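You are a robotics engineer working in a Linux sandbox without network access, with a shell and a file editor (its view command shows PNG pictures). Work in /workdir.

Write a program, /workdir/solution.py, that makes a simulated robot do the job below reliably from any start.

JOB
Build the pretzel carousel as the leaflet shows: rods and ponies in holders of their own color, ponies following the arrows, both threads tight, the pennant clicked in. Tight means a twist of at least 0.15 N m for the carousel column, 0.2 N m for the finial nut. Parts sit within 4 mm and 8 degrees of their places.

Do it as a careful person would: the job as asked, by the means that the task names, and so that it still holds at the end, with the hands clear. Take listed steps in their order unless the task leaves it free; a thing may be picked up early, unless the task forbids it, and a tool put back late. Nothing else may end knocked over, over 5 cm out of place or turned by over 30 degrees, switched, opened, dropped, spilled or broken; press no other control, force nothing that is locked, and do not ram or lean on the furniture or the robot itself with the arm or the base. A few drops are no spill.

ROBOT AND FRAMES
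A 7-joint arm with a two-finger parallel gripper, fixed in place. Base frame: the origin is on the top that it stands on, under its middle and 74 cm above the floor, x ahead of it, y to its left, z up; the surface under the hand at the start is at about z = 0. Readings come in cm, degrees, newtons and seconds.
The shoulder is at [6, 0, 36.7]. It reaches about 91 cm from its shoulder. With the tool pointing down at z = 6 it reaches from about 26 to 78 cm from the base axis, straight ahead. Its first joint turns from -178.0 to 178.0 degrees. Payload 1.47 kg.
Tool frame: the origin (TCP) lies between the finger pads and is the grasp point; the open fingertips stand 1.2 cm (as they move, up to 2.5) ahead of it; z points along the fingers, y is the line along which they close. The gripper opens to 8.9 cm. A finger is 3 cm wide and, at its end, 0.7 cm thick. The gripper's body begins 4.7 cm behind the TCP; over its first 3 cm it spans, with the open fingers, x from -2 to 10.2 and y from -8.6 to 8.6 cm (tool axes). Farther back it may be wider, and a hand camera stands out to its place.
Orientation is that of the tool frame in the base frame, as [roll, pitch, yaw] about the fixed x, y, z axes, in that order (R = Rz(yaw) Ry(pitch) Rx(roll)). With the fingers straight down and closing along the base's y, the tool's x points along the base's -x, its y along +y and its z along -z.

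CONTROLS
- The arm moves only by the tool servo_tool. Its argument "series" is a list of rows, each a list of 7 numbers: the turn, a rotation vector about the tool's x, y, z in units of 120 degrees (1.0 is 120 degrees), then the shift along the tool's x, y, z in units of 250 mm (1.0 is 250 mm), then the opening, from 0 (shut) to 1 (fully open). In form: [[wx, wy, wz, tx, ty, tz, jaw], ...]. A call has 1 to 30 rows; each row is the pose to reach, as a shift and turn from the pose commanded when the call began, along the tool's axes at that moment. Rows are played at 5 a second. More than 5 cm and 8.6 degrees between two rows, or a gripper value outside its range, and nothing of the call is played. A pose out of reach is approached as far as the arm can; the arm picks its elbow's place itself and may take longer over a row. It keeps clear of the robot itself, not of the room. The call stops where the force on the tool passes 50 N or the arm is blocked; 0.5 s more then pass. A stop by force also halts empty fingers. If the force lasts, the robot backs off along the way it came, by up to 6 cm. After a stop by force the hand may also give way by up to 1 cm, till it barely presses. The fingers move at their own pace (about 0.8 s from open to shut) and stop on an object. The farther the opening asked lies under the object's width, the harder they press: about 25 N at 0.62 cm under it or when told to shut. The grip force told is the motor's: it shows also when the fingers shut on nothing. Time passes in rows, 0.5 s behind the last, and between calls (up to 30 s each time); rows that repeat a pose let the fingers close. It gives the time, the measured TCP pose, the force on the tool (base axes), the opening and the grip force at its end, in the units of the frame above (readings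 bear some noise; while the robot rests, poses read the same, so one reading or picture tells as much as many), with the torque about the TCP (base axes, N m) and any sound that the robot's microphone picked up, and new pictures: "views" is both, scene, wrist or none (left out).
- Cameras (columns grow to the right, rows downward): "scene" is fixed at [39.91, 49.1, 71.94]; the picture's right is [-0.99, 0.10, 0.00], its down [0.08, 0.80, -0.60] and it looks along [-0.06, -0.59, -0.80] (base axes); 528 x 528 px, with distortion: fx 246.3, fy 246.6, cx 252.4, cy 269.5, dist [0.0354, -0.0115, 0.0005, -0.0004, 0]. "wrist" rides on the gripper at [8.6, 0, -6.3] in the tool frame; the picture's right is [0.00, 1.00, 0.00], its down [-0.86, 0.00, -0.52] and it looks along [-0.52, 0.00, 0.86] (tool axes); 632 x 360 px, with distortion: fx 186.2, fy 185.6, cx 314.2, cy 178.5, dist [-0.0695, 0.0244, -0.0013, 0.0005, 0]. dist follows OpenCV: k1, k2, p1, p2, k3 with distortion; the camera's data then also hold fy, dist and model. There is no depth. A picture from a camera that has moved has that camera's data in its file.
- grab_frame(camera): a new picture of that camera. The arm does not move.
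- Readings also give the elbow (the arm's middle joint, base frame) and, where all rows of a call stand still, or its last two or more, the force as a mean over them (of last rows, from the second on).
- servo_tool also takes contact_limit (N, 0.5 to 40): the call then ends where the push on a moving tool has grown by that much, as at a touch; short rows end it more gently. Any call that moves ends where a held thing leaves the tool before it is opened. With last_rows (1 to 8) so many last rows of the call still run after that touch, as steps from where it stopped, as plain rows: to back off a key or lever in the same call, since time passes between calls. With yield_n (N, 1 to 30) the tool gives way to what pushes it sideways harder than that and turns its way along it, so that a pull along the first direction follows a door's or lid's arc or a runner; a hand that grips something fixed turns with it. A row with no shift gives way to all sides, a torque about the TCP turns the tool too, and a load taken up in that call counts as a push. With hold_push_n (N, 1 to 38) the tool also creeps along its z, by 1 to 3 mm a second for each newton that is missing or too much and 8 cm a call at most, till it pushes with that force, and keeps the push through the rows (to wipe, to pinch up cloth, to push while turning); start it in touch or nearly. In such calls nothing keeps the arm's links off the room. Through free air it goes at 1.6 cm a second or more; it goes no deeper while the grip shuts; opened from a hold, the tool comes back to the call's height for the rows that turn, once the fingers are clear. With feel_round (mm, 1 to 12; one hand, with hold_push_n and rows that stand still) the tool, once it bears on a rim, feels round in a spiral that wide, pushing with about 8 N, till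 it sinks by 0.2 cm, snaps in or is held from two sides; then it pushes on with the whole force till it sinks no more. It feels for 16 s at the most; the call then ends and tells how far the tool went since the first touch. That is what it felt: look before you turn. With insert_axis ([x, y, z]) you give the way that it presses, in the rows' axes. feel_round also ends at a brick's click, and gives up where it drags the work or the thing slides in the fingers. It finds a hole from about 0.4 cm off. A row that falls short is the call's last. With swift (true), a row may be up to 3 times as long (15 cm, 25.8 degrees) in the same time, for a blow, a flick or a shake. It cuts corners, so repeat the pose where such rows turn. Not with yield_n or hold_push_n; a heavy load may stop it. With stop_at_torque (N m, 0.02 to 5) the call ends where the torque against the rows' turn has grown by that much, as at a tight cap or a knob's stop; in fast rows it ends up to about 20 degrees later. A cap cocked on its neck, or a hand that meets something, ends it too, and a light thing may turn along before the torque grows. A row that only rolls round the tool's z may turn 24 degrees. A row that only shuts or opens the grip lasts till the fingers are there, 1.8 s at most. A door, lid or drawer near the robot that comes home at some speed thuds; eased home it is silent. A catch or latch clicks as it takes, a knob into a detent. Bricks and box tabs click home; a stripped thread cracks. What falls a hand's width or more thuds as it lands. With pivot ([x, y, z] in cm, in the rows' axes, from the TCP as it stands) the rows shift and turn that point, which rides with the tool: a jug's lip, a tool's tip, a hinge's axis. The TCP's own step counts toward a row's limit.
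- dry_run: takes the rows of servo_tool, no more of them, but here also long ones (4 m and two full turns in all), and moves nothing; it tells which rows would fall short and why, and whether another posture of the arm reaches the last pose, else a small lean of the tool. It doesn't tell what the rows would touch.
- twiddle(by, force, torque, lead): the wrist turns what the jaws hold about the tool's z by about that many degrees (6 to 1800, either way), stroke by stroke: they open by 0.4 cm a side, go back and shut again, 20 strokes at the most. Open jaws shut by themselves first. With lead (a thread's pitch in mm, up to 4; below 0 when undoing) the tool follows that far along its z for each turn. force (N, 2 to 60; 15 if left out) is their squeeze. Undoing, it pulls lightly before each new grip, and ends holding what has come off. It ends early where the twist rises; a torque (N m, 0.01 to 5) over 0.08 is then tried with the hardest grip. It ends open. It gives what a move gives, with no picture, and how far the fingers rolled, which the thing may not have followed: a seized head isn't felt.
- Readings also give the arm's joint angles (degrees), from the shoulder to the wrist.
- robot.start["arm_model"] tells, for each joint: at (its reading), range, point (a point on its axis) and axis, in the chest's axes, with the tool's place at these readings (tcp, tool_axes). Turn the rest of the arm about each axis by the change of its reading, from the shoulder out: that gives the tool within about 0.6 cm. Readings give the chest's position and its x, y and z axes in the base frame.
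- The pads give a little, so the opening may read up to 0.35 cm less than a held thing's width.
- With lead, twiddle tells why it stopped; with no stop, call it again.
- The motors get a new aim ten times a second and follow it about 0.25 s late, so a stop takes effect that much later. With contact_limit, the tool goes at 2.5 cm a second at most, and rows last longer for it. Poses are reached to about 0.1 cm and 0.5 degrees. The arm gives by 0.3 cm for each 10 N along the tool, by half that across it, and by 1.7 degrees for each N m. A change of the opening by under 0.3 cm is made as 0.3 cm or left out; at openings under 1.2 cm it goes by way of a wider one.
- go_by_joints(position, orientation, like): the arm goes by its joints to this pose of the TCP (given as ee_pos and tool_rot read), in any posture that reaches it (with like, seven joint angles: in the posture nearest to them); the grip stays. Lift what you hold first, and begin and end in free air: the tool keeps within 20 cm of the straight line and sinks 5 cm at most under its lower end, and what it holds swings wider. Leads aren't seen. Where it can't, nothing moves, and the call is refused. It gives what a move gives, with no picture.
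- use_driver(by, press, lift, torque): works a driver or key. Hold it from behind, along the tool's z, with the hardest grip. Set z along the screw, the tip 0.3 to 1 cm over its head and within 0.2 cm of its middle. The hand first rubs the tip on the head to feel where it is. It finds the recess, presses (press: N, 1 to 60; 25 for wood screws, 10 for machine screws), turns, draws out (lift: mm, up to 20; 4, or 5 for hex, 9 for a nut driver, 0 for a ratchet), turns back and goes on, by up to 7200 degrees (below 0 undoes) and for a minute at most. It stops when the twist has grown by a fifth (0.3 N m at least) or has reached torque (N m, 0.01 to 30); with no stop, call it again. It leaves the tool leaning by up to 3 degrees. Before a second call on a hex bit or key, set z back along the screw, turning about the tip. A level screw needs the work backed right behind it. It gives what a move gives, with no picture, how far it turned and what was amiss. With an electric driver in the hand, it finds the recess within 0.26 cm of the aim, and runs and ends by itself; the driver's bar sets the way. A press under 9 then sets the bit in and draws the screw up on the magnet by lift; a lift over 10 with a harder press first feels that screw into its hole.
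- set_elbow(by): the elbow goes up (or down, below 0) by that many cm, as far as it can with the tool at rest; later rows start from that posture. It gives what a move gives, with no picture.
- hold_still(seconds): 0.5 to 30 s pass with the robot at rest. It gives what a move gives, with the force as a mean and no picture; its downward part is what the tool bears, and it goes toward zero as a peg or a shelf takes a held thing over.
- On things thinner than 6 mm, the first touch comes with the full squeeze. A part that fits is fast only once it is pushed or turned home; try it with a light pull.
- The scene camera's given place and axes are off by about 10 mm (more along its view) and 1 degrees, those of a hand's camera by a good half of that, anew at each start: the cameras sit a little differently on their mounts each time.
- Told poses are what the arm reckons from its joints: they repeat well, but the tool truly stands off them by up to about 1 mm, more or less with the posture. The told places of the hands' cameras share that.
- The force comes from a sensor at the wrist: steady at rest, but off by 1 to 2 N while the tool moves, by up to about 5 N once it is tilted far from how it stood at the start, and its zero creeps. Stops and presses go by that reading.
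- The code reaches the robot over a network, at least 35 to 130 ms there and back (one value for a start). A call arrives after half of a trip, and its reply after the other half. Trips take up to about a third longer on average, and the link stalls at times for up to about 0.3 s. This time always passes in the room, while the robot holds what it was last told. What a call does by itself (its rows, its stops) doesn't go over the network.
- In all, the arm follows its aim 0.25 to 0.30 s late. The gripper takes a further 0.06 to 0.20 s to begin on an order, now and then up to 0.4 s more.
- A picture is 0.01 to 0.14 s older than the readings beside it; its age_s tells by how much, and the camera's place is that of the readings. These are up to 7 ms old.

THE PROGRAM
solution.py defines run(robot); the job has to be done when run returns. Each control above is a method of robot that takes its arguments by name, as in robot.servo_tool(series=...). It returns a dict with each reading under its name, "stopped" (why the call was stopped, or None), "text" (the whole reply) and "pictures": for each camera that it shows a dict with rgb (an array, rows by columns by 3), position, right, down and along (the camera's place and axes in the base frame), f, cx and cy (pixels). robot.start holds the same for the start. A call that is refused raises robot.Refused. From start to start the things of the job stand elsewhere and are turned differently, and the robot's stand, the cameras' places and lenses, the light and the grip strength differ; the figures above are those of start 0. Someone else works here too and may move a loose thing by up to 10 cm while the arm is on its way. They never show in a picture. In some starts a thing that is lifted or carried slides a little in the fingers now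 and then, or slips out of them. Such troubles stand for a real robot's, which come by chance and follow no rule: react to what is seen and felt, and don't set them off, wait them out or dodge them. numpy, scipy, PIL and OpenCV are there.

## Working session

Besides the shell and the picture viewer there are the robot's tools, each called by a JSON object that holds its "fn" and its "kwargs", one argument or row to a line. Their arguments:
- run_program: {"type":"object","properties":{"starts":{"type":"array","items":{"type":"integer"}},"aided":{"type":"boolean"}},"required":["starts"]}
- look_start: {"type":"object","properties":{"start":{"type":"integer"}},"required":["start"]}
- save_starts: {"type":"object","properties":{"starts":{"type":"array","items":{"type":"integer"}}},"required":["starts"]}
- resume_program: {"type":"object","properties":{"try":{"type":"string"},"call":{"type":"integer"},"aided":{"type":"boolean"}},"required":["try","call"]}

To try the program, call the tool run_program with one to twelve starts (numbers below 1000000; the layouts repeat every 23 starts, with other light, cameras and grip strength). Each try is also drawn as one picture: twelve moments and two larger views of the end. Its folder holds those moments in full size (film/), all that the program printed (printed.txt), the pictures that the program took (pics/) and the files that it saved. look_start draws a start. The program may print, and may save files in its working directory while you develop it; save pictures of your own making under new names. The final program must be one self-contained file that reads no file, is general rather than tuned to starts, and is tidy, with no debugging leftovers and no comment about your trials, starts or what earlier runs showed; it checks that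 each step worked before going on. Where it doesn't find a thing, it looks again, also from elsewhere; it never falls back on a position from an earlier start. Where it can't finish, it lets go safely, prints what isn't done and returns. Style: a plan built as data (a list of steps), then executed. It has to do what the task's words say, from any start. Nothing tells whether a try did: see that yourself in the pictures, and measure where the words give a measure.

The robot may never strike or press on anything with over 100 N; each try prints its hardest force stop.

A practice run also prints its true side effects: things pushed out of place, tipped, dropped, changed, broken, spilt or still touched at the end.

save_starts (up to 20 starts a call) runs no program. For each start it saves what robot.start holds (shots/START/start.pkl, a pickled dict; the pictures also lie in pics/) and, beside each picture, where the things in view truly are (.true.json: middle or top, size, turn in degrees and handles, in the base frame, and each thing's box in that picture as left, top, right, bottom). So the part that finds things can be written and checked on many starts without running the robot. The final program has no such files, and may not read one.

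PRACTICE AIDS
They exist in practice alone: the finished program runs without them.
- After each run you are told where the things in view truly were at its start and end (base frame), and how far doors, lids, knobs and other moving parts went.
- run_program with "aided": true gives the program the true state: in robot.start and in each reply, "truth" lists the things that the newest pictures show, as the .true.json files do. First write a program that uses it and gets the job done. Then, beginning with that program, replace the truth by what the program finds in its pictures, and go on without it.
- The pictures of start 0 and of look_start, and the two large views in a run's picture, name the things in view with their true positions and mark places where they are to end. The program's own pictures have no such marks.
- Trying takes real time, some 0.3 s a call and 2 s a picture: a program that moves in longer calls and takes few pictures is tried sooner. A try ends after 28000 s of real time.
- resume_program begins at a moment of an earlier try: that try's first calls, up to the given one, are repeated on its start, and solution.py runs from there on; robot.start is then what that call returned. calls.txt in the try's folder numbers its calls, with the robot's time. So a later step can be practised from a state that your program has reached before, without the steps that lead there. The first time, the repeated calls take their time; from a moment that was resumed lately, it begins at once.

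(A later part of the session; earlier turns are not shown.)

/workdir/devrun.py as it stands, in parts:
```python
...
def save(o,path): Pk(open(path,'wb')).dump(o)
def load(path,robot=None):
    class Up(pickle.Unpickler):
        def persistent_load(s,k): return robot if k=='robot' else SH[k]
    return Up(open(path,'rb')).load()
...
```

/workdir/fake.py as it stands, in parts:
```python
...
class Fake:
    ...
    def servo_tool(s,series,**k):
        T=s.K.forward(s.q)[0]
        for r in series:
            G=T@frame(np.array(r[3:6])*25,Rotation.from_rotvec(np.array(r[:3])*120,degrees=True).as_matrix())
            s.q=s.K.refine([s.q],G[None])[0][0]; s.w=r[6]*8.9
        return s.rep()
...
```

View /workdir/v/a.png

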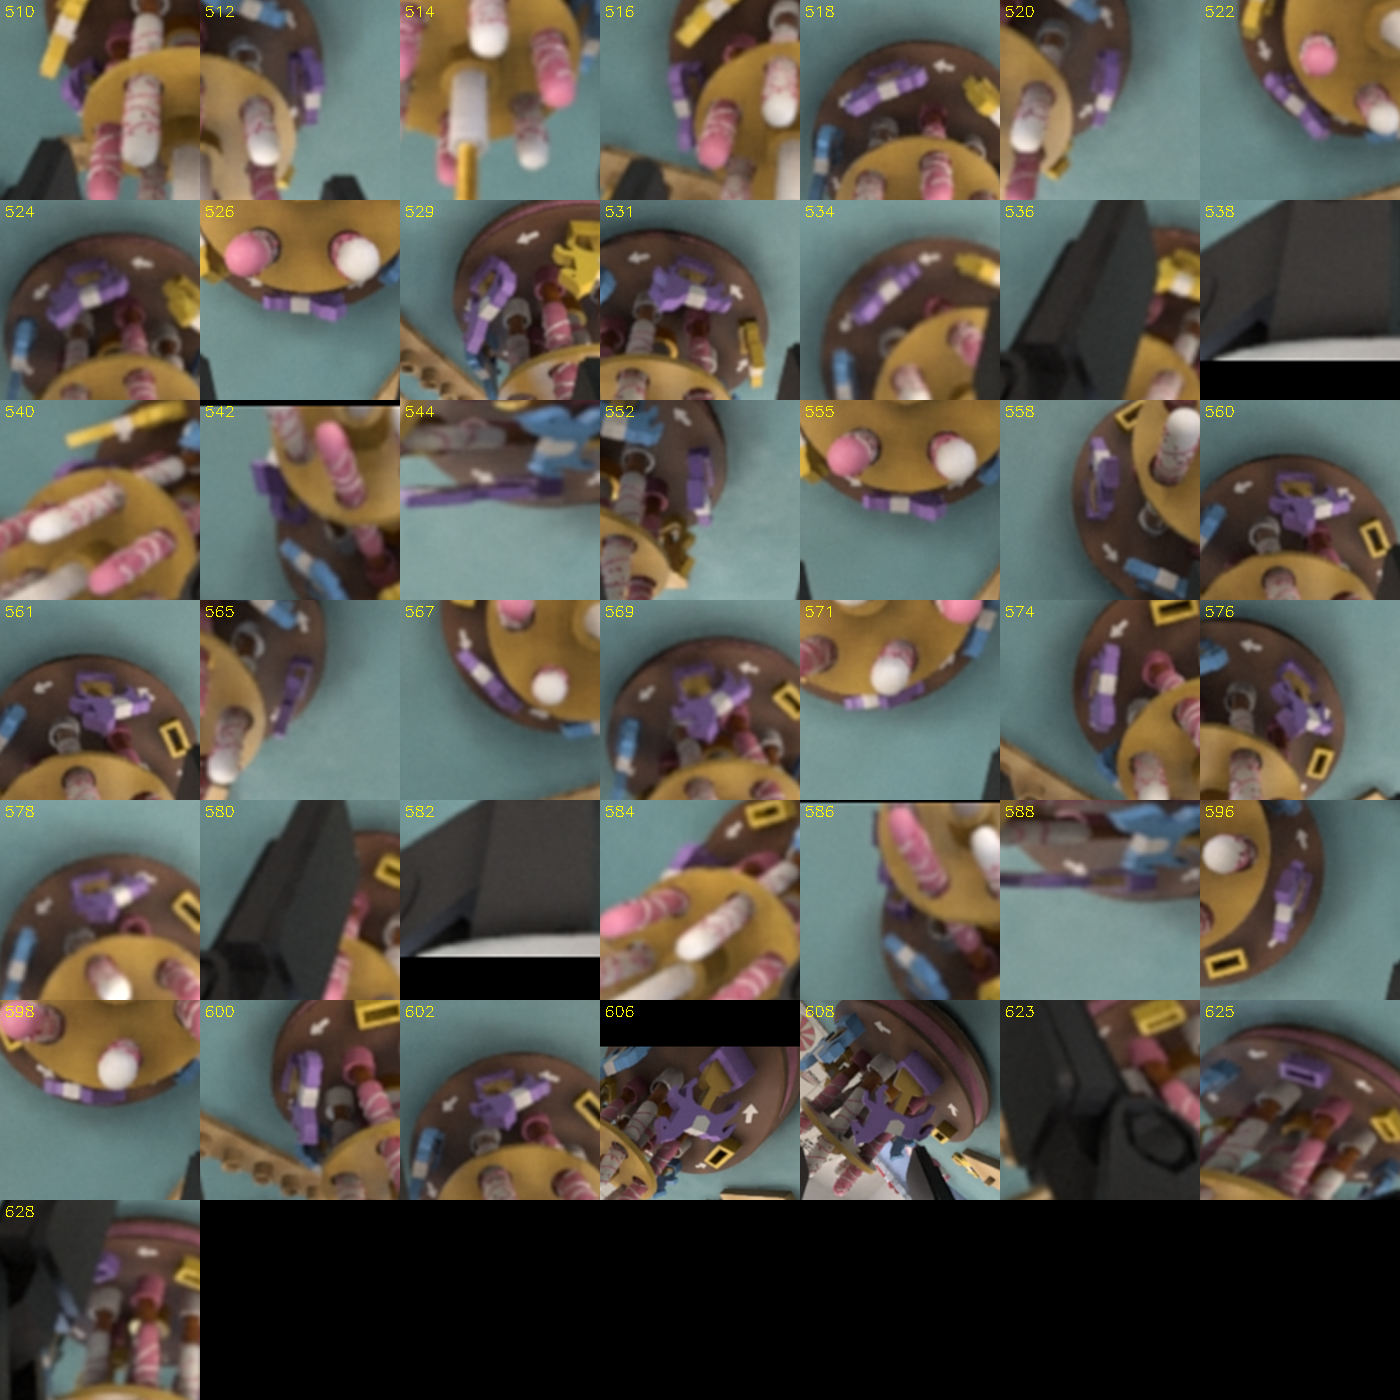

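```bash
cd /workdir && python3 - <<'E'
import json,glob
fs=sorted(glob.glob('runs/052_start1036/pics/*_wrist.json'),key=lambda f:int(f.split('/')[-1].split('_')[0]))[1:]
L=[l.split() for l in open('runs/052_start1036/calls.txt')]
g=[l for l in L if l[3]=='grab_frame']
print(len(fs),len(g))
for f,l in zip(fs,g):
    n=int(f.split('/')[-1].split('_')[0])
    if 540<=n<=566: print(n,l)
for l in L[480:502]: print(l)
print(json.load(open(fs[-1])).keys())
E
cat src/i_motion*; sed -n 1,140p src/j_arm*
```

```text
181 181
540 ['483', '1074.4', 's', 'grab_frame']
542 ['485', '1077.8', 's', 'grab_frame']
544 ['487', '1080.0', 's', 'grab_frame']
547 ['490', '1085.1', 's', 'grab_frame']
552 ['495', '1103.5', 's', 'grab_frame']
555 ['498', '1109.4', 's', 'grab_frame']
558 ['501', '1114.5', 's', 'grab_frame']
560 ['503', '1117.1', 's', 'grab_frame']
561 ['504', '1124.2', 's', 'grab_frame']
565 ['507', '1129.7', 's', 'grab_frame']
['481', '1071.7', 's', 'grab_frame']
['482', '1074.3', 's', 'go_by_joints']
['483', '1074.4', 's', 'grab_frame']
['484', '1077.6', 's', 'go_by_joints']
['485', '1077.8', 's', 'grab_frame']
['486', '1079.8', 's', 'go_by_joints']
['487', '1080.0', 's', 'grab_frame']
['488', '1083.4', 's', 'go_by_joints']
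['489', '1085.0', 's', 'go_by_joints']
['490', '1085.1', 's', 'grab_frame']
['491', '1097.5', 's', 'go_by_joints']
['492', '1099.6', 's', 'go_by_joints']
['493', '1101.4', 's', 'go_by_joints']
['494', '1103.3', 's', 'go_by_joints']
['495', '1103.5', 's', 'grab_frame']
['496', '1107.7', 's', 'go_by_joints']
['497', '1109.3', 's', 'go_by_joints']
['498', '1109.4', 's', 'grab_frame']
['499', '1112.7', 's', 'go_by_joints']
['500', '1114.4', 's', 'go_by_joints']
['501', '1114.5', 's', 'grab_frame']
['502', '1117.0', 's', 'go_by_joints']
dict_keys(['position', 'right', 'down', 'along', 'f', 'cx', 'cy', 'fy', 'dist', 'model', 'age_s'])
# ---------------------------------------------------------------- postures and routes

BRANCHES = [(0, 0), (30, 0), (-30, 0), (60, 0), (-60, 0), (85, 0), (-85, 0), (30, 1), (-30, 1), (60, 1), (-60, 1)]
LEAST_SLACK = np.array([8, 8, 8, 3.5, 10, 12, 12])
WRIST_BEND = 145.0
JUMP = 12.0
FOLD_MARGIN = 1.8
ARM_MARGIN = 2.5
TRAVEL_MARGIN = 2.2


def padded(balls, margin):
    return balls + (0, 0, 0, margin)


def hand_balls(width, load=np.zeros((0, 4))):
    return np.r_[finger_balls(width), palm_balls(width), load]


class Motion:
    """Finds postures and routes that keep the arm, and the balls that ride on its tool, off given blocks.
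    All margins are scaled by 'caution'."""

    def __init__(self, start):
        self.kin, self.caution = Kinematics(start), 1.0
        self.kin.limits[5, 1] = min(self.kin.limits[5, 1], WRIST_BEND)

    def fold(self, Q):
        """How far the forearm and the wrist are from meeting the shoulder."""
        P, upper, outer = arm_centres(self.kin.links(Q)), ARM_LINKS <= 1, ARM_LINKS >= 4
        apart = ARM_BALLS[upper, 3:] + ARM_BALLS[outer, 3] + 1.2
        return (np.linalg.norm(P[:, upper, None] - P[:, None, outer], axis=3) - apart).min(axis=(1, 2))

    def within_limits(self, Q):
        return (self.kin.slack(Q) > LEAST_SLACK * self.caution).all(axis=-1) & (self.fold(Q) > FOLD_MARGIN * self.caution)

    def strain(self, Q):
        """Cost of postures: near a limit or a singularity the arm is apt to swing its elbow."""
        tight = np.maximum(0, 1 - np.c_[self.kin.slack(Q) / LEAST_SLACK, self.fold(Q) / FOLD_MARGIN] / 3).sum(axis=-1)
        return (2.5 * tight + np.abs(Q[..., 2]) / 45 + 1.2 * (np.abs(Q[..., 4]) > 100)
                + 1.5 * np.maximum(0, 1 - np.abs(Q[..., 5]) / 20) + 2 * np.maximum(0, 1 - Q[..., 3] / 40))

    def postures(self, goals):
        """For each goal, its postures as (strain, joints), the easiest first."""
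        found = [[] for _ in goals]
        for roll, flip in BRANCHES if len(goals) else ():
            Q, ok = self.kin.solve(goals, roll, flip)
            strain = self.strain(Q)
            for k in np.flatnonzero(ok & self.within_limits(Q)):
                found[k].append((strain[k], Q[k]))
        return [sorted(options, key=first) for options in found]

    def spare(self, q, riders, blocks):
        """Room to spare in one posture; below 0 something is too near."""
        links = self.kin.links(q[None])[0]
        arm = np.c_[arm_centres(links), ARM_BALLS[:, 3]]
        riders = moved_balls(links[6] @ self.kin.tool, riders)
        trunk, outer = arm[ARM_LINKS <= 2], np.r_[arm[ARM_LINKS == 5], riders[::3]]
        own = (np.linalg.norm(trunk[:, None, :3] - outer[:, :3], axis=2) - trunk[:, 3:] - outer[:, 3]).min()
        own = min(own - 1.0, self.fold(q[None])[0] - 0.5)
        return min(blocks.gap(padded(arm[ARM_LINKS > 0], ARM_MARGIN * max(self.caution, 0.8))), blocks.gap(riders), own)

    def swing(self, a, b):
        """Postures on the way from a to b, close enough to miss nothing between them."""
        n = math.ceil(np.abs(b - a) @ (0.8, 0.8, 0.5, 0.6, 0.35, 0.35, 0.15) / 1.5) + 1
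        return np.linspace(a, b, n + 1)

    def route(self, a, b, riders, blocks, escapes=0):
        """Postures to pass on the way from a to b, b included; None where there is no way."""
        riders = padded(riders, TRAVEL_MARGIN - 0.4)
        floors = {0: min(0, self.spare(a, riders, blocks) - 0.2), 1: min(0, self.spare(b, riders, blocks) - 0.2)}
        nodes = np.array([a, b] + self.vias(a, b, riders, blocks, escapes))
        cost = np.linalg.norm((nodes[:, None] - nodes) * (1, 1, 0.6, 0.8, 0.6, 0.6, 0.4), axis=2) + 25
        free = set()
        for _ in range(150 + 3 * escapes):
            _, before = dijkstra(cost, indices=1, return_predecessors=True)
            if before[0] < 0:
                return None
            path = [0]
            while path[-1] != 1:
                path.append(before[path[-1]])
            for i, j in zip(path, path[1:]):
                if (i, j) not in free:
                    Q = self.swing(nodes[i], nodes[j])
                    floor = np.linspace(floors.get(i, 0), floors.get(j, 0), len(Q))
                    order = np.random.default_rng(0).permutation(len(Q))
                    if any(self.spare(Q[k], riders, blocks) < floor[k] for k in order):
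                        cost[i, j] = cost[j, i] = np.inf
                        break
                    free.add((i, j))
            else:
                return list(nodes[path[1:]])
        return None

    def vias(self, a, b, riders, blocks, escapes):
        """Free postures that a route may use: both ends raised or drawn in, some scattered between them,
        and so many escapes scattered round each end."""
        seeds, goals, rng = [], [], np.random.default_rng(1)
        for q in (a, b, (a + b) / 2):
            T = self.kin.forward(q)[0]
            out = (T[:3, 3] - self.kin.shoulder) * (1, 1, 0)
            for rise, pull in itertools.product((6, 13, 22, 32), (0, 0.6)):
                seeds.append(q)
                goals.append(shifted(T, rise * UP + pull * (42 / norm(out) - 1) * out))
        Q, ok = self.kin.refine(seeds, np.array(goals))
        Q = Q[ok]
        if len(Q):
            mixes = np.where(rng.random((60, 7)) < 0.5, Q[rng.integers(len(Q), size=60)], Q[rng.integers(len(Q), size=60)])
            Q = np.r_[Q, mixes + rng.normal(0, 12, (60, 7))]
        Q = np.r_[Q, np.repeat([a, b], escapes, axis=0) + rng.normal(0, 18, (2 * escapes, 7))]
        return [q for q in Q[(self.kin.slack(Q) > 3).all(axis=1)] if self.spare(q, riders, blocks) > 0.3]

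    def legs(self, a, b):
        """The swing from a to b, cut into legs over which the tool stays near a straight line."""
        P = self.kin.forward(np.linspace(a, b, 9))[:, :3, 3]
        astray = np.linalg.norm(P - np.linspace(P[0], P[-1], 9), axis=1).max()
        if astray < 14 and P[:, 2].min() > min(P[0, 2], P[-1, 2]) - 3:
            return [b]
        return self.legs(a, (a + b) / 2) + self.legs((a + b) / 2, b)

    def along(self, q, poses):
        """The postures that the arm takes as its tool follows poses from q, as far as it can without a jump."""
        for pose in poses:
            Q, ok = self.kin.refine([q], pose[None], range(7))
            if not (ok & self.within_limits(Q))[0] or np.abs(Q - q).max() > JUMP:
                return
            q = Q[0]
            yield q


# ---------------------------------------------------------------- the arm

class Arm:
    """The robot's controls in terms of frames, with the latest readings. It is the host of what it holds."""

    def __init__(self, robot):
        self.robot, self.reading, self.guests, self.clicks, self.arrived = robot, robot.start, [], 0, True
        self.asked, self.asked_width = self.T, min(robot.start["gripper_width"], FULL_OPENING)

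    @property
    def T(self):
        return frame(self.reading["ee_pos"], Rotation.from_euler("xyz", self.reading["tool_rot"], degrees=True).as_matrix())

    @property
    def joints(self):
        return np.array(self.reading["joint angles"], float)

    @property
    def width(self):
        return self.reading["gripper_width"]

    @property
    def force(self):
        return np.array(self.reading["contact_force"], float)

    def call(self, control, asked=None, **arguments):
        """Uses a control; 'asked' is the pose that it leaves commanded, where that is known."""
        try:
            self.reading = getattr(self.robot, control)(**arguments)
        except self.robot.Refused as refusal:
            raise Trouble(f"{control} was refused: {refusal}") from refusal
        there = asked is not None and norm((asked - self.T)[:3, 3]) < 0.4 and turn_between(asked, self.T) < 2
        self.arrived = there and not self.reading["stopped"]
        self.asked = asked if self.arrived else self.T
        self.clicks += any(line.startswith("heard") and ("snap" in line or "click" in line)
                           for line in self.reading["text"].splitlines())
        return self.reading

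    def play(self, rows, **options):
        """Plays rows of a shift (cm) and a turn (degrees) in the tool's frame; tells whether it got to their end."""
        series = [[*map(float, np.r_[row[3:] / 120, row[:3] / 25]), self.asked_width / FULL_OPENING] for row in rows]
        self.call("servo_tool", self.asked @ twist(rows[-1]), series=series, views="none", **options)
        return self.arrived

    def slide(self, goal, step=3.0, turn=6.0, **options):
        """Moves the tool straight to the goal; tells whether it got there without a stop."""
        for _ in range(6):
            way = untwist(inv(self.asked) @ goal)
            n = max(1, math.ceil(norm(way[:3]) / step), math.ceil(norm(way[3:]) / turn))
            rows = [way * k / n for k in range(1, min(n, 29) + 1)]
            if not self.play(rows + rows[-1:], **options):
                break
            if n <= 29:
                return True
        return False

    def roll(self, angle):
        """Turns the last joint by an angle, the long way round if need be."""
        self.play(np.linspace(np.zeros(6), (0, 0, 0, 0, 0, angle), 2 + int(abs(angle) / 13)))

    def set_jaws(self, width):
        self.asked_width = min(max(width, 0.0), FULL_OPENING)
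        self.play([np.zeros(6)])

    def swing(self, goal, posture):
        yaw = yaw_of(goal)
        R = rot("z", -yaw) @ goal[:3, :3]
        orientation = [heading((R[1, 1], -R[1, 2])), heading((R[0, 0], -R[2, 0])), yaw]
        self.call("go_by_joints", goal, position=goal[:3, 3].tolist(), orientation=orientation, like=posture.tolist())

    def picture(self, camera="wrist"):
        return self.robot.grab_frame(camera=camera)["pictures"][camera]
```

```bash
cd /workdir && cmp solution.py lib.py && cat > solution.py <<'E'
import probe_marker
def run(robot):
    s=robot.start
    print(s["text"][:900])
    r=robot.servo_tool(series=[[0,0,0,0,0,0,min(1,s.get("gripper_width",0)/8.9)]],views="both")
    print(r["joint angles"], r["ee_pos"], r["tool_rot"], r["gripper_width"])
E
echo "" > probe_marker.py; cat sol_dev.py; cat devrun.py
```

```text
import sys; sys.path.insert(0,'/workdir')
import devrun
def run(robot): devrun.main(robot)
# development: runs lib's job with logging of calls and fits
import sys; sys.path.insert(0,'/workdir')
import lib, dev, pickle, numpy as np, builtins, traceback, time, resource
from lib import *
SH={k:v for k,v in vars(lib).items() if isinstance(v,Shape)}
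class Pk(pickle.Pickler):
    def persistent_id(s,o):
        if isinstance(o,Shape): return [k for k,v in SH.items() if v is o][0]
        if isinstance(o,dev.Spy): return 'robot'
def save(o,path): Pk(open(path,'wb')).dump(o)
def load(path,robot=None):
    class Up(pickle.Unpickler):
        def persistent_load(s,k): return robot if k=='robot' else SH[k]
    return Up(open(path,'rb')).load()
def room(t):
    x,y=t.half; far=-np.sign(inv(t.T)[1,3]); b=STAND+box(-x,x,far*y,far*(y+80),-10,TALLEST,t.T)
    for s in(-1,1): b+=box(s*(x-2),s*(x+80),-200,200,-10,200,t.T)
    return b
def err(t,T,truth):
    c=[x for x in (truth or []) if x['name'].split()[-1]==t.name.split()[-1] and (not t.colour or t.colour in x['name'])]
    if not c: return ''
    b=t.shape.balls; mid=apply(T,((b[:,:3]-b[:,3:]).min(0)+(b[:,:3]+b[:,3:]).max(0))/2*(0,0,1)); x=min(c,key=lambda x:norm(mid-x['centre']))
    return '| at %s err %s tilt %s'%(x['centre'],np.round(mid-x['centre'],2),x['tilt'])
def main(robot,resume=None,drops=None,skip=()):
    pickle.dump(dict(robot.start),open('start.pkl','wb'))
    r=dev.Spy(robot); P=dev.P; t0=time.time()
    def pr(*a):
        P('##',*a,'[%.0fs]'%(time.time()-t0)); builtins.print(*a)
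    lib.print=pr
    adj=lib.adjust
    def adjust(fits,views,*a,**k):
        B=[f.thing.T for f in fits]; out=adj(fits,views,*a,**k)
        if len(fits)==1 and getattr(r,'busy',0):
            f=fits[0]; t=f.thing; D=inv(f.about)@t.T@inv(B[0])@f.about; e=''
            c=[x for x in (r.truth or []) if x['name'].split()[-1]==t.name.split()[-1]]
            if c:
                mid=apply(t.T,(t.shape.balls[:,:3].min(0)+t.shape.balls[:,:3].max(0))/2*(0,0,1)); x=min(c,key=lambda x:norm(mid-x['centre']))
                e='| err %s z0 %.1f/%.1f tilt %s'%(np.round(mid-x['centre'],2)[:2],t.T[2,3],x['foot_top_z'][0],x['tilt'])
                if t.shape in(BASE,GUIDE,PONY): e+=' dyaw %.1f'%wrap(yaw_of(t.T)-x['yaw'],60)
            P('   fit',t,'HELD' if t.held else '','n%d m%.2f'%(f.count,f.match),np.round(D[:3,3],2),np.round(Rotation.from_matrix(D[:3,:3]).as_rotvec(degrees=True),1),e)
        return out
    lib.adjust=adjust
    prep=Job.prepare
    def prepare(s):
        if resume:
            j=load(resume,r); s.__dict__.update(j.__dict__); s.arm.reading=robot.start; r.calls=int(resume.split('job')[-1].split('.')[0])
            s.scene.table.room=room(s.scene.table)
        else: prep(s)
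        r.busy=1; r.job=s; pr('prepared')
    Job.prepare=prepare
    co=Job.carry_out
    def carry_out(s,step):
        save(s,'job%04d.pkl'%r.calls); return co(s,step)
    Job.carry_out=carry_out
    ex=Job.execute
    def execute(s):
        try: ex(s)
        except Exception: P(traceback.format_exc()); raise
    Job.execute=execute
    lik=Eyes.likeliest
    def likeliest(s,thing,views,seats,spot,reach):
        r.busy=0; save((s,thing,seats,spot,reach,[v.n for v in views]),'loc%04d.pkl'%r.calls); out=lik(s,thing,views,seats,spot,reach); r.busy=1
        P('   locate',thing,len(views),'conv %.2f'%out[0],'tilt %.0f'%np.degrees(np.arccos(np.clip(out[1][2,2],-1,1))),err(thing,out[1],r.truth)); return out
    Eyes.likeliest=likeliest
    if drops:
        rng=np.random.default_rng(int(abs(robot.start['pictures']['scene']['position'][0])*1000)); wd=Hands.withdraw; sw=Mover.swing; cd=Hands.come_down; plan={}
        def let(a,t):
            plan[id(t)]=None; P('## DROP',t,np.round(t.T[:3,3],1)); w=a.asked_width; a.set_jaws(a.width+1.0); a.play([np.zeros(6)]*2); a.set_jaws(w)
        def mode(a):
            t=next(iter(a.guests),None)
            if t and id(t) not in plan: plan[id(t)]=rng.choice(['lift','way','down'],p=drops.get('p',(.3,.5,.2))) if rng.random()<drops.get(t.name,0) else None
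            return t,plan.get(id(t))
        def withdraw(h):
            t,m=mode(h.arm)
            if m=='lift' and h.way_back: h.arm.slide(frame(h.arm.T[:3,3]+rng.uniform(.1,1)*(h.way_back[-1]-h.arm.T[:3,3]),h.arm.T[:3,:3]),1.2); let(h.arm,t)
            wd(h)
        def swing(m,posture,goal=None,halvings=3):
            t,k=mode(m.arm)
            if k=='way' and halvings==3 and (goal is not None or rng.random()<.5):
                plan[id(t)]=None; sw(m,m.arm.joints+rng.uniform(.1,1)*(posture-m.arm.joints)); let(m.arm,t); raise Trouble('the held thing left the tool')
            return sw(m,posture,goal,halvings)
        def come_down(h,stance,aim):
            g=cd(h,stance,aim); t,m=mode(h.arm)
            if m=='down': h.arm.slide(frame(h.arm.T[:3,3]+rng.uniform(0,.8)*(h.way_back[-1]-h.arm.T[:3,3]),h.arm.T[:3,:3]),1.2); h.way_back.pop(0); let(h.arm,t); raise Trouble('the held thing left the tool')
            return g
        Hands.withdraw=withdraw; Mover.swing=swing; Hands.come_down=come_down
    if skip:
        mp=lib.make_plan; lib.make_plan=lambda *a:[s for s in mp(*a) if s.thing.name not in skip and s.skill not in skip]
    if resume: Job.__init__=lambda s,robot:None
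    call=Arm.call
    def call2(s,control,asked=None,**k):
        out=call(s,control,asked,**k)
        if asked is not None and not out['stopped']: r.errs.append((control,len(k.get('series',[])),untwist(inv(asked)@s.T),(s.T-asked)[:3,3]))
        return out
    Arm.call=call2; r.errs=[]
    look=Eyes.look
    def look2(s):
        v=look(s); v.n=r.n-1
        rd=s.arm.reading; s.arm.reading={k:x for k,x in rd.items() if k not in('pictures','truth')}
        save(s,'s%03d.pkl'%(r.n-1)); s.arm.reading=rd; return v
    Eyes.look=look2
    try: lib.run(r)
    except Exception: P(traceback.format_exc()); raise
    finally: pickle.dump(r.errs,open('errs.pkl','wb')); P('## end real %.0fs cpu %.0fs mem %d'%(time.time()-t0,time.process_time(),resource.getrusage(0).ru_maxrss/1024))
```

{"fn": "resume_program", "kwargs": {
  "try": "052_start1036",
  "call": 499
}}

```text
start 1036: the program crashed; ended at 1110 s after 0 calls; force stops 0; side effects: none; picture: runs/053_start1036/film.png
truly, at the start (base frame, cm): carousel base middle [43.0, 6.9, 2.1], turned -141.0 degrees; rod guide middle [60.6, 15.7, 1.0], turned -141.0 degrees; pink pretzel rod middle [25.3, 1.3, 7.4], turned 40.0 degrees; white pretzel rod middle [32.6, -7.4, 7.4], turned 40.0 degrees; pink pretzel rod middle [27.7, -1.6, 7.4], turned 40.0 degrees; white pretzel rod middle [35.0, -10.4, 7.4], turned 40.0 degrees; pink pretzel rod middle [30.2, -4.5, 7.4], turned 40.0 degrees; white pretzel rod middle [37.4, -13.3, 7.4], turned 40.0 degrees; blue pony middle [26.7, -18.1, 4.0], turned -153.0 degrees; yellow pony middle [29.4, -23.5, 4.0], turned -153.0 degrees; purple pony middle [32.2, -28.8, 4.0], turned -153.0 degrees; blue pony middle [19.0, -22.0, 4.0], turned -153.0 degrees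; yellow pony middle [21.8, -27.4, 4.0], turned -153.0 degrees; purple pony middle [24.5, -32.7, 4.0], turned -153.0 degrees; striped canopy middle [84.3, 20.9, 2.9], turned 115.0 degrees; carousel column middle [48.9, 32.4, 1.1], turned 15.0 degrees
truly, at the end (base frame, cm): carousel base middle [42.9, 6.9, 2.1], turned -141.0 degrees; rod guide middle [42.8, 6.9, 11.4], turned -141.0 degrees; pink pretzel rod middle [46.8, 7.5, 8.8], turned 24.0 degrees; white pretzel rod middle [44.3, 10.6, 8.8], turned 99.0 degrees; pink pretzel rod middle [41.4, 3.2, 8.8], turned -36.0 degrees; white pretzel rod middle [45.4, 3.8, 8.8], turned -51.0 degrees; pink pretzel rod middle [40.4, 10.1, 8.8], turned 159.0 degrees; white pretzel rod middle [38.9, 6.3, 8.8], turned 99.0 degrees; blue pony middle [37.1, 2.3, 5.6], turned -52.0 degrees; purple pony middle [36.0, 9.6, 5.6], turned -111.0 degrees; blue pony middle [48.7, 11.5, 5.6], turned 128.0 degrees; yellow pony middle [44.0, -0.4, 5.6], turned 8.0 degrees; purple pony middle [49.8, 4.2, 5.6], turned 68.0 degrees; striped canopy middle [84.3, 20.9, 2.9], turned 115.0 degrees; carousel column middle [42.9, 6.9, 11.2], turned -76.0 degrees; finial nut middle [53.1, 34.6, 1.4], turned 122.0 degrees
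Traceback (most recent call last):
  File "solution.py", line 1, in <module>
    import probe_marker
ModuleNotFoundError: No module named 'probe_marker'
```

```bash
cd /workdir && cat > solution.py <<'E'
import sys; sys.path.insert(0,'/workdir')
import probe_marker, pickle
def run(robot):
    s=robot.start
    print(s["text"][:700])
    r=robot.hold_still(seconds=0.5)
    print(r["joint angles"], r["ee_pos"], r["tool_rot"], r["gripper_width"])
    pickle.dump((dict(s),dict(r)),open('probe.pkl','wb'))
E
```

```text
(no output)
```

{"fn": "resume_program", "kwargs": {
  "try": "052_start1036",
  "call": 499
}}

```text
start 1036: the program ran to its end; ended at 1111 s after 1 calls; force stops 0; side effects: none; picture: runs/054_start1036/film.png
truly, at the start (base frame, cm): carousel base middle [43.0, 6.9, 2.1], turned -141.0 degrees; rod guide middle [60.6, 15.7, 1.0], turned -141.0 degrees; pink pretzel rod middle [25.3, 1.3, 7.4], turned 40.0 degrees; white pretzel rod middle [32.6, -7.4, 7.4], turned 40.0 degrees; pink pretzel rod middle [27.7, -1.6, 7.4], turned 40.0 degrees; white pretzel rod middle [35.0, -10.4, 7.4], turned 40.0 degrees; pink pretzel rod middle [30.2, -4.5, 7.4], turned 40.0 degrees; white pretzel rod middle [37.4, -13.3, 7.4], turned 40.0 degrees; blue pony middle [26.7, -18.1, 4.0], turned -153.0 degrees; yellow pony middle [29.4, -23.5, 4.0], turned -153.0 degrees; purple pony middle [32.2, -28.8, 4.0], turned -153.0 degrees; blue pony middle [19.0, -22.0, 4.0], turned -153.0 degrees; yellow pony middle [21.8, -27.4, 4.0], turned -153.0 degrees; purple pony middle [24.5, -32.7, 4.0], turned -153.0 degrees; striped canopy middle [84.3, 20.9, 2.9], turned 115.0 degrees; carousel column middle [48.9, 32.4, 1.1], turned 15.0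 degrees
truly, at the end (base frame, cm): carousel base middle [42.9, 6.9, 2.1], turned -141.0 degrees; rod guide middle [42.8, 6.9, 11.4], turned -141.0 degrees; pink pretzel rod middle [46.8, 7.5, 8.8], turned 24.0 degrees; white pretzel rod middle [44.3, 10.6, 8.8], turned 99.0 degrees; pink pretzel rod middle [41.4, 3.2, 8.8], turned -36.0 degrees; white pretzel rod middle [45.4, 3.8, 8.8], turned -51.0 degrees; pink pretzel rod middle [40.4, 10.1, 8.8], turned 159.0 degrees; white pretzel rod middle [38.9, 6.3, 8.8], turned 99.0 degrees; blue pony middle [37.1, 2.3, 5.6], turned -52.0 degrees; purple pony middle [36.0, 9.6, 5.6], turned -111.0 degrees; blue pony middle [48.7, 11.5, 5.6], turned 128.0 degrees; yellow pony middle [44.0, -0.4, 5.6], turned 8.0 degrees; purple pony middle [49.8, 4.2, 5.6], turned 68.0 degrees; striped canopy middle [84.3, 20.9, 2.9], turned 115.0 degrees; carousel column middle [42.9, 6.9, 11.2], turned -76.0 degrees; finial nut middle [53.1, 34.6, 1.4], turned 122.0 degrees
time: 1109.9
ee_pos: [40.41, -7.95, 22.6]
tool_rot: [-178.8, -39.6, 28.9]
contact_force: [-1.9, -0.2, 0.2]
torque: [0.0, -0.18, -0.08]
gripper_width: 6.44
gripper_force: 0.0
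joint angles: [-9.7, 6.6, -39.9, 149.6, -107.0, -45.6, 38.6]
elbow: [12.71, -4.6, 65.32]
chest position: [-0.0, 0.0, 36.7]
chest axes: [[1.0, 0.0, 0.0], [0.0, 1.0, 0.0], [0.0, 0.0, 1.0]]
[-9.6, 6.6, -39.9, 149.6, -107.0, -45.5, 38.7] [40.44, -7.92, 22.62] [-178.8, -39.6, 28.9] 6.44
```

{"fn": "resume_program", "kwargs": {
  "try": "052_start1036",
  "call": 500
}}

```text
start 1036: the program ran to its end; ended at 1113 s after 1 calls; force stops 0; side effects: none; picture: runs/055_start1036/film.png
truly, at the start (base frame, cm): carousel base middle [43.0, 6.9, 2.1], turned -141.0 degrees; rod guide middle [60.6, 15.7, 1.0], turned -141.0 degrees; pink pretzel rod middle [25.3, 1.3, 7.4], turned 40.0 degrees; white pretzel rod middle [32.6, -7.4, 7.4], turned 40.0 degrees; pink pretzel rod middle [27.7, -1.6, 7.4], turned 40.0 degrees; white pretzel rod middle [35.0, -10.4, 7.4], turned 40.0 degrees; pink pretzel rod middle [30.2, -4.5, 7.4], turned 40.0 degrees; white pretzel rod middle [37.4, -13.3, 7.4], turned 40.0 degrees; blue pony middle [26.7, -18.1, 4.0], turned -153.0 degrees; yellow pony middle [29.4, -23.5, 4.0], turned -153.0 degrees; purple pony middle [32.2, -28.8, 4.0], turned -153.0 degrees; blue pony middle [19.0, -22.0, 4.0], turned -153.0 degrees; yellow pony middle [21.8, -27.4, 4.0], turned -153.0 degrees; purple pony middle [24.5, -32.7, 4.0], turned -153.0 degrees; striped canopy middle [84.3, 20.9, 2.9], turned 115.0 degrees; carousel column middle [48.9, 32.4, 1.1], turned 15.0 degrees
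truly, at the end (base frame, cm): carousel base middle [42.9, 6.9, 2.1], turned -141.0 degrees; rod guide middle [42.8, 6.9, 11.4], turned -141.0 degrees; pink pretzel rod middle [46.8, 7.5, 8.8], turned 24.0 degrees; white pretzel rod middle [44.3, 10.6, 8.8], turned 99.0 degrees; pink pretzel rod middle [41.4, 3.2, 8.8], turned -36.0 degrees; white pretzel rod middle [45.4, 3.8, 8.8], turned -51.0 degrees; pink pretzel rod middle [40.4, 10.1, 8.8], turned 159.0 degrees; white pretzel rod middle [38.9, 6.3, 8.8], turned 99.0 degrees; blue pony middle [37.1, 2.3, 5.6], turned -52.0 degrees; yellow pony middle [41.8, 14.3, 5.6], turned -172.0 degrees; purple pony middle [36.0, 9.6, 5.6], turned -111.0 degrees; blue pony middle [48.7, 11.5, 5.6], turned 128.0 degrees; yellow pony middle [44.0, -0.4, 5.6], turned 8.0 degrees; purple pony middle [49.8, 4.2, 5.6], turned 68.0 degrees; striped canopy middle [84.3, 20.9, 2.9], turned 115.0 degrees; carousel column middle [42.9, 6.9, 11.2], turned -76.0 degrees
time: 1111.6
ee_pos: [32.35, 3.43, 16.48]
tool_rot: [-179.8, -45.0, 59.9]
contact_force: [-1.8, -0.1, -0.4]
torque: [0.04, -0.2, -0.16]
gripper_width: 6.44
gripper_force: 0.0
joint angles: [-16.2, 21.1, -29.4, 162.1, -101.7, -54.8, -3.7]
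elbow: [19.51, -6.6, 62.42]
chest position: [-0.0, 0.0, 36.7]
chest axes: [[1.0, 0.0, 0.0], [0.0, 1.0, 0.0], [0.0, 0.0, 1.0]]
[-16.2, 21.1, -29.5, 162.0, -101.8, -54.8, -3.5] [32.38, 3.38, 16.5] [-179.8, -44.9, 59.9] 6.44
```

{"fn": "resume_program", "kwargs": {
  "try": "052_start1036",
  "call": 497
}}

```text
start 1036: the program ran to its end; ended at 1108 s after 1 calls; force stops 0; side effects: none; picture: runs/056_start1036/film.png
truly, at the start (base frame, cm): carousel base middle [43.0, 6.9, 2.1], turned -141.0 degrees; rod guide middle [60.6, 15.7, 1.0], turned -141.0 degrees; pink pretzel rod middle [25.3, 1.3, 7.4], turned 40.0 degrees; white pretzel rod middle [32.6, -7.4, 7.4], turned 40.0 degrees; pink pretzel rod middle [27.7, -1.6, 7.4], turned 40.0 degrees; white pretzel rod middle [35.0, -10.4, 7.4], turned 40.0 degrees; pink pretzel rod middle [30.2, -4.5, 7.4], turned 40.0 degrees; white pretzel rod middle [37.4, -13.3, 7.4], turned 40.0 degrees; blue pony middle [26.7, -18.1, 4.0], turned -153.0 degrees; yellow pony middle [29.4, -23.5, 4.0], turned -153.0 degrees; purple pony middle [32.2, -28.8, 4.0], turned -153.0 degrees; blue pony middle [19.0, -22.0, 4.0], turned -153.0 degrees; yellow pony middle [21.8, -27.4, 4.0], turned -153.0 degrees; purple pony middle [24.5, -32.7, 4.0], turned -153.0 degrees; striped canopy middle [84.3, 20.9, 2.9], turned 115.0 degrees; carousel column middle [48.9, 32.4, 1.1], turned 15.0 degrees
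truly, at the end (base frame, cm): carousel base middle [42.9, 6.9, 2.1], turned -141.0 degrees; rod guide middle [42.8, 6.9, 11.4], turned -141.0 degrees; pink pretzel rod middle [46.8, 7.5, 8.8], turned 24.0 degrees; white pretzel rod middle [44.3, 10.6, 8.8], turned 99.0 degrees; pink pretzel rod middle [41.4, 3.2, 8.8], turned -36.0 degrees; white pretzel rod middle [45.4, 3.8, 8.8], turned -51.0 degrees; pink pretzel rod middle [40.4, 10.1, 8.8], turned 159.0 degrees; white pretzel rod middle [38.9, 6.3, 8.8], turned 99.0 degrees; blue pony middle [37.1, 2.3, 5.6], turned -52.0 degrees; yellow pony middle [41.8, 14.3, 5.6], turned -172.0 degrees; purple pony middle [36.0, 9.6, 5.6], turned -111.0 degrees; blue pony middle [48.7, 11.5, 5.6], turned 128.0 degrees; yellow pony middle [44.0, -0.4, 5.6], turned 8.0 degrees; purple pony middle [49.8, 4.2, 5.6], turned 68.0 degrees; striped canopy middle [84.3, 20.9, 2.9], turned 115.0 degrees; carousel column middle [42.9, 6.9, 11.2], turned -76.0 degrees
time: 1106.4
ee_pos: [35.15, 9.57, 18.48]
tool_rot: [180.0, -15.1, -20.2]
contact_force: [-1.2, -0.3, 0.6]
torque: [0.05, -0.14, 0.03]
gripper_width: 6.44
gripper_force: 0.0
joint angles: [18.0, -22.8, 3.1, 169.5, -22.3, 23.4, 61.0]
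elbow: [-0.29, -1.7, 65.82]
chest position: [-0.0, 0.0, 36.7]
chest axes: [[1.0, 0.0, 0.0], [0.0, 1.0, 0.0], [0.0, 0.0, 1.0]]
[18.2, -22.7, 3.0, 169.2, -22.1, 23.7, 60.7] [35.26, 9.61, 18.57] [180.0, -15.0, -20.1] 6.44
```

{"fn": "resume_program", "kwargs": {
  "try": "052_start1036",
  "call": 502
}}

```text
start 1036: the program ran to its end; ended at 1115 s after 1 calls; force stops 0; side effects: none; picture: runs/057_start1036/film.png
truly, at the start (base frame, cm): carousel base middle [43.0, 6.9, 2.1], turned -141.0 degrees; rod guide middle [60.6, 15.7, 1.0], turned -141.0 degrees; pink pretzel rod middle [25.3, 1.3, 7.4], turned 40.0 degrees; white pretzel rod middle [32.6, -7.4, 7.4], turned 40.0 degrees; pink pretzel rod middle [27.7, -1.6, 7.4], turned 40.0 degrees; white pretzel rod middle [35.0, -10.4, 7.4], turned 40.0 degrees; pink pretzel rod middle [30.2, -4.5, 7.4], turned 40.0 degrees; white pretzel rod middle [37.4, -13.3, 7.4], turned 40.0 degrees; blue pony middle [26.7, -18.1, 4.0], turned -153.0 degrees; yellow pony middle [29.4, -23.5, 4.0], turned -153.0 degrees; purple pony middle [32.2, -28.8, 4.0], turned -153.0 degrees; blue pony middle [19.0, -22.0, 4.0], turned -153.0 degrees; yellow pony middle [21.8, -27.4, 4.0], turned -153.0 degrees; purple pony middle [24.5, -32.7, 4.0], turned -153.0 degrees; striped canopy middle [84.3, 20.9, 2.9], turned 115.0 degrees; carousel column middle [48.9, 32.4, 1.1], turned 15.0 degrees
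truly, at the end (base frame, cm): carousel base middle [42.9, 6.9, 2.1], turned -141.0 degrees; rod guide middle [42.8, 6.9, 11.4], turned -141.0 degrees; pink pretzel rod middle [46.8, 7.5, 8.8], turned 24.0 degrees; white pretzel rod middle [44.3, 10.6, 8.8], turned 99.0 degrees; pink pretzel rod middle [41.4, 3.2, 8.8], turned -36.0 degrees; white pretzel rod middle [45.4, 3.8, 8.8], turned -51.0 degrees; pink pretzel rod middle [40.4, 10.1, 8.8], turned 159.0 degrees; white pretzel rod middle [38.9, 6.3, 8.8], turned 99.0 degrees; blue pony middle [37.1, 2.3, 5.6], turned -52.0 degrees; yellow pony middle [41.8, 14.3, 5.6], turned -172.0 degrees; purple pony middle [36.0, 9.6, 5.6], turned -111.0 degrees; blue pony middle [48.7, 11.5, 5.6], turned 128.0 degrees; yellow pony middle [44.0, -0.4, 5.6], turned 8.0 degrees; purple pony middle [49.8, 4.2, 5.6], turned 68.0 degrees; striped canopy middle [84.3, 20.9, 2.9], turned 115.0 degrees; carousel column middle [42.9, 6.9, 11.2], turned -76.0 degrees
time: 1114.2
ee_pos: [36.41, 9.17, 18.59]
tool_rot: [-179.9, -15.1, 159.8]
contact_force: [-0.8, -0.5, 0.9]
torque: [0.05, -0.14, -0.02]
gripper_width: 6.44
gripper_force: 0.0
joint angles: [34.2, 25.6, -30.5, 117.4, -157.1, -56.6, 9.5]
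elbow: [21.41, 7.2, 61.22]
chest position: [-0.0, 0.01, 36.7]
chest axes: [[1.0, 0.0002, 0.0], [-0.0002, 1.0, 0.0], [0.0, 0.0, 1.0]]
[34.2, 25.6, -30.4, 117.4, -157.2, -56.6, 9.3] [36.41, 9.2, 18.59] [-180.0, -15.1, 160.1] 6.44
```

```bash
cd /workdir && cp lib.py solution.py && cat src/a_kin* src/d_body* && ls runs/057_start1036 runs/057_start1036/film
```

```text
# ---------------------------------------------------------------- frames

UP = np.array([0.0, 0.0, 1.0])
first = operator.itemgetter(0)


def rot(axis, deg):
    """Rotation matrix about 'x', 'y' or 'z'."""
    c, s = math.cos(math.radians(deg)), math.sin(math.radians(deg))
    if axis == "x":
        return np.array([[1, 0, 0], [0, c, -s], [0, s, c]])
    if axis == "y":
        return np.array([[c, 0, s], [0, 1, 0], [-s, 0, c]])
    return np.array([[c, -s, 0], [s, c, 0], [0, 0, 1]])


def frame(p=(0, 0, 0), R=None):
    T = np.eye(4)
    T[:3, 3] = p
    if R is not None:
        T[:3, :3] = R
    return T


def flat(x, y, yaw=0.0, z=0.0):
    """Frame of something that stands upright."""
    return frame((x, y, z), rot("z", yaw))


def inv(T):
    return frame(-T[:3, :3].T @ T[:3, 3], T[:3, :3].T)


def apply(T, P):
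    return np.asarray(P, float) @ T[:3, :3].T + T[:3, 3]


def shifted(T, d):
    return frame(T[:3, 3] + d, T[:3, :3])


def heading(v):
    return math.degrees(math.atan2(v[1], v[0]))


def yaw_of(T):
    return heading(T[:3, 0])


def wrap(deg, period=360.0):
    return (deg + period / 2) % period - period / 2


def polar(r, deg, z=0.0):
    return np.array([r * math.cos(math.radians(deg)), r * math.sin(math.radians(deg)), z])


def norm(v):
    return float(np.linalg.norm(v))


def turn_between(A, B):
    """Angle between two frames, in degrees."""
    return math.degrees(math.acos(np.clip((np.trace(A[:3, :3].T @ B[:3, :3]) - 1) / 2, -1, 1)))


def twist(x):
    """Frame from a shift and a rotation vector in degrees."""
    return frame(x[:3], Rotation.from_rotvec(x[3:], degrees=True).as_matrix())


def untwist(T):
    return np.r_[T[:3, 3], Rotation.from_matrix(T[:3, :3]).as_rotvec(degrees=True)]


def hand_pose(p, side, lean=0.0):
    """Tool frame at p. The camera stands toward the heading 'side'; lean > 0 tips the hand toward it."""
    return frame(p, rot("z", side) @ rot("y", lean) @ np.diag([1.0, -1.0, -1.0]))


# ---------------------------------------------------------------- kinematics

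class Kinematics:
    """Batched forward and inverse kinematics from the robot's own arm model."""

    def __init__(self, start):
        model = start["arm_model"]
        chest = np.array(start["chest position"], float)
        self.limits = np.array(model["range"], float)
        self.axes = np.array(model["axis"], float)
        self.axes /= np.linalg.norm(self.axes, axis=1, keepdims=True)
        self.points = np.array(model["point"], float) + chest
        u, _, vt = np.linalg.svd(np.array(model["tool_axes"], float).T)
        self.tool = frame(np.array(model["tcp"], float) + chest, u @ vt)
        links = self.links(-np.array([model["at"]], float))[0]
        self.axes = np.einsum("jab,jb->ja", links[:, :3, :3], self.axes)
        self.points = np.einsum("jab,jb->ja", links[:, :3, :3], self.points) + links[:, :3, 3]
        self.tool = links[6] @ self.tool
        self.shoulder = self.points[0]

    def links(self, Q):
        """Motion of each link from the posture with all joints at zero: (n, 7, 4, 4)."""
        a = np.radians(Q)[..., None, None]
        K = np.cross(np.eye(3)[None], self.axes[:, None, :])
        R = np.eye(3) + np.sin(a) * K + (1 - np.cos(a)) * (K @ K)
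        T = np.zeros((len(Q), 7, 4, 4))
        T[..., :3, :3] = R
        T[..., :3, 3] = self.points - (R @ self.points[..., None])[..., 0]
        T[..., 3, 3] = 1
        for j in range(1, 7):
            T[:, j] = T[:, j - 1] @ T[:, j]
        return T

    def forward(self, Q):
        return self.links(np.atleast_2d(Q))[:, 6] @ self.tool

    def refine(self, Q, goals, free=(0, 1, 3, 4, 5, 6)):
        """Newton steps toward the goals, as a rule with the upper arm's roll held; gives postures and success."""
        Q = np.array(Q, float)
        error = np.zeros(len(Q))
        todo = np.arange(len(Q))
        for _ in range(25):
            L = self.links(Q[todo])
            T = L[:, 6] @ self.tool
            G = goals[todo]
            e = np.c_[G[:, :3, 3] - T[:, :3, 3],
                      20 * Rotation.from_matrix(G[:, :3, :3] @ T[:, :3, :3].transpose(0, 2, 1)).as_rotvec()]
            error[todo] = np.linalg.norm(e, axis=1)
            left = error[todo] > 0.02
            if not left.any():
                break
            todo, L, T, e = todo[left], L[left], T[left], e[left]
            w = (L[..., :3, :3] @ self.axes[..., None])[..., 0]
            o = (L[..., :3, :3] @ self.points[..., None])[..., 0] + L[..., :3, 3]
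            J = np.concatenate([np.cross(w, T[:, None, :3, 3] - o), 20 * w], axis=2)[:, free]
            step = np.linalg.solve(J @ J.transpose(0, 2, 1) + 0.5 * np.eye(len(free)), J @ e[..., None])[..., 0]
            step *= np.minimum(1, 0.6 / (np.abs(step).max(axis=1, keepdims=True) + 1e-9))
            Q[np.ix_(todo, free)] += np.degrees(step)
        return Q, error < 0.05

    def solve(self, goals, roll=0.0, flip=0):
        """Postures with the elbow up that reach the goals; flip = 1 or -1 turns the wrist over."""
        goals = np.asarray(goals)
        d = goals[:, :3, 3] - 18 * goals[:, :3, 2] - self.shoulder
        Q = np.tile([0.0, 15.0, roll, 110.0, 150.0 * flip, -50.0 if flip else 55.0, 0.0], (len(goals), 1))
        Q[:, 0] = np.degrees(np.arctan2(d[:, 1], d[:, 0])) - roll
        M = self.forward(Q)[:, :3, :3].transpose(0, 2, 1) @ goals[:, :3, :3]
        Q[:, 6] = np.degrees(np.arctan2(M[:, 1, 0] - M[:, 0, 1], M[:, 0, 0] + M[:, 1, 1]))
        Q, ok = self.refine(Q, goals)
        Q[:, [0, 1, 4, 5, 6]] = wrap(Q[:, [0, 1, 4, 5, 6]])
        return Q, ok

    def slack(self, Q):
        """Degrees left to each joint's nearer limit."""
        return np.minimum(Q - self.limits[:, 0], self.limits[:, 1] - Q)


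# ---------------------------------------------------------------- the robot's body

FULL_OPENING = 8.9
CAMERA_PLACE = np.array([8.6, 0.0, -6.3])
CAMERA_LOOK = np.array([-0.5155, 0.0, 0.8569])

# Tubes round the links with all joints at zero: link, one end, other end, radius.
ARM_TUBES = [(0, (6, -1.5, 37), (6, 0, 28), 5.6),
             (1, (6, 8.5, 37), (6, 8.5, 49), 5.2), (1, (6, 8.5, 49), (6, -1.5, 49), 5.2),
             (2, (6, 0, 55), (11.3, 0, 66), 5.0), (2, (11.3, 3, 66), (11.3, -3, 66), 5.0),
             (3, (11.3, -6.5, 66), (3.5, -6.5, 75), 4.6), (3, (3.5, -6.5, 75), (3.5, 2.5, 75), 4.8),
             (4, (3.5, 0, 81), (3.5, -0.5, 87), 4.8), (4, (3.5, -2.5, 90.5), (3.5, -4.3, 94), 4.2),
             (4, (3.5, -4.5, 97), (3.5, -4.5, 100.3), 4.4), (4, (3.5, -1, 100.3), (3.5, 2.5, 100.3), 4.4),
             (5, (-0.7, 2, 100.3), (-4.1, 1, 100.3), 4.4), (5, (-4.1, 0, 104.5), (-4.1, 0, 108), 4.2)]

# The robot's stand: plate, pedestal, the arm's foot and the camera pole.
STAND = (box(-14.2, 14.2, -13.4, 22.0, 7.0, 10.1) + cylinder(11.0, 0, 8) + cylinder(6.4, 10, 12, flat(6, 0))
         + cylinder(5.2, 12, 26, flat(6, 0)) + box(-5, 2, -3.5, 3.5, 10, 18) + cylinder(4.0, 10, 200, flat(-10, 19)))


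def tip_reach(width):
    """How far the fingertips stand ahead of the TCP at this opening."""
    return math.sqrt(5.5 ** 2 - (width / 2 - 0.9) ** 2) - 2.99


def string(a, b, radius, pitch):
    """Balls from a to b."""
    a, b = np.asarray(a, float), np.asarray(b, float)
    P = np.linspace(a, b, max(2, math.ceil(norm(b - a) / pitch) + 1))
    return np.c_[P, np.full(len(P), radius)]


def moved_balls(T, balls):
    return np.c_[apply(T, balls[:, :3]), balls[:, 3]]


def knuckle(width):
    """Where a finger is hinged, and the elbow of the link that carries it (y, z in the tool frame)."""
    hinge = np.array([width / 2 + 2.6, tip_reach(width) - 6.1])
    root = np.array([3.5, -9.1])
    along = (hinge - root) / 5.5
    return hinge, root + 4.5 * along + 2.15 * np.array([along[1], -along[0]]), root


@functools.lru_cache(maxsize=None)
def finger_balls(width):
    tip, inner = tip_reach(width), width / 2
    balls = [string((x, inner + 0.35, tip - 0.35), (x, inner + 0.35, tip - 3.6), 0.35, 0.6)
             for x in (-1.15, -0.4, 0.4, 1.15)]
    balls += [string((x, inner + 0.85, tip - 1.5), (x, inner + 1.1, tip - 3.8), 0.55, 0.7) for x in (-0.6, 0.6)]
    balls = np.concatenate(balls)
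    return np.r_[balls, balls * (1, -1, 1, 1)]


@functools.lru_cache(maxsize=None)
def palm_balls(width):
    """The gripper without its finger pads, with the camera."""
    hinge, elbow, root = knuckle(width)
    balls = [string((0, *hinge), (0, *elbow), 0.85, 0.9), string((0, *elbow), (0, *root), 0.85, 0.9)]
    for x in (-0.65, 0.65):
        balls += [string((x, width / 2 + 1.3, hinge[1] + 1.8), (x, *hinge), 0.8, 0.9),
                  string((x, width / 2 + 1.1, hinge[1] + 1.5), (x, 2.0, -7.0), 0.7, 1.0)]
    balls += [string((x, 0.5, -5.6), (x, 4.3, -5.6), 0.95, 1.0) for x in (-1.35, 0, 1.35)]
    balls += [string((x, 0.8, z), (x, y, z), r, 1.6) for side in (-1, 1)
              for x, y, z, r in ((0.9 * side, 3.7, -7.4, 1.7), (1.0 * side, 3.2, -10, 2.2), (1.0 * side, 2.2, -13, 2.8))]
    balls += [string((-4.4, y, -9.3), (-4.4, y, -11.5), 1.5, 1.1) for y in (0.7, 2.0)]
    balls = np.concatenate(balls)
    camera = np.r_[[[9.5, 0, -8.2, 2.5]], string((8, 0, -9.6), (3.5, 0, -13.2), 1.0, 1.2)]
    return np.r_[balls, balls * (1, -1, 1, 1), camera]


def hand_blocks(width):
    """What of the gripper stands in its own camera's picture (tool frame)."""
    tip = tip_reach(width)
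    hinge, elbow, _ = knuckle(width)
    blocks = box(-2.4, 2.4, -5.4, 5.4, -15, -4.6)
    for s in (-1, 1):
        blocks += box(-1.5, 1.5, s * width / 2, s * (width / 2 + 0.8), tip - 1.2, tip)
        blocks += box(-1.5, 1.5, s * width / 2, s * (width / 2 + 1.5), tip - 4.0, tip - 0.9)
        blocks += box(-1.5, 1.5, s * min(width / 2, 1.2), s * (elbow[0] + 0.8), -9, hinge[1] + 1.4)
        blocks += box(-1.5, 1.5, s * width / 2, s * (hinge[0] + 0.4), hinge[1], tip - 3.6)
    return blocks


ARM_BALLS = np.concatenate([string(a, b, r, 3.5) for _, a, b, r in ARM_TUBES])
ARM_LINKS = np.concatenate([[link] * len(string(a, b, r, 3.5)) for link, a, b, r in ARM_TUBES])


def arm_centres(links):
    """Centres of the balls round the arm, given the link motions of one posture or of many."""
    L = links[..., ARM_LINKS, :, :]
    return (L[..., :3, :3] @ ARM_BALLS[:, :3, None])[..., 0] + L[..., :3, 3]


runs/057_start1036:
calls.txt
film
film.png
printed.txt
probe.pkl
solution.py

runs/057_start1036/film:
00_1107s.png
01_1107s.png
02_1107s.png
03_1107s.png
04_1107s.png
05_1107s.png
06_1115s.png
07_1115s.png
08_1115s.png
09_1115s.png
10_1115s.png
11_1115s.png
```

```bash
cd /workdir && python3 - <<'E'
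from PIL import Image
import numpy as np
ims=[np.array(Image.open('runs/052_start1036/pics/%d_wrist.png'%n).convert('RGB')) for n in (552,555,558,560)]
Image.fromarray(np.concatenate([np.concatenate(ims[:2],1),np.concatenate(ims[2:],1)],0)).resize((1580,900),Image.BICUBIC).save('v/a.png')
E
```

```text
(no output)
```

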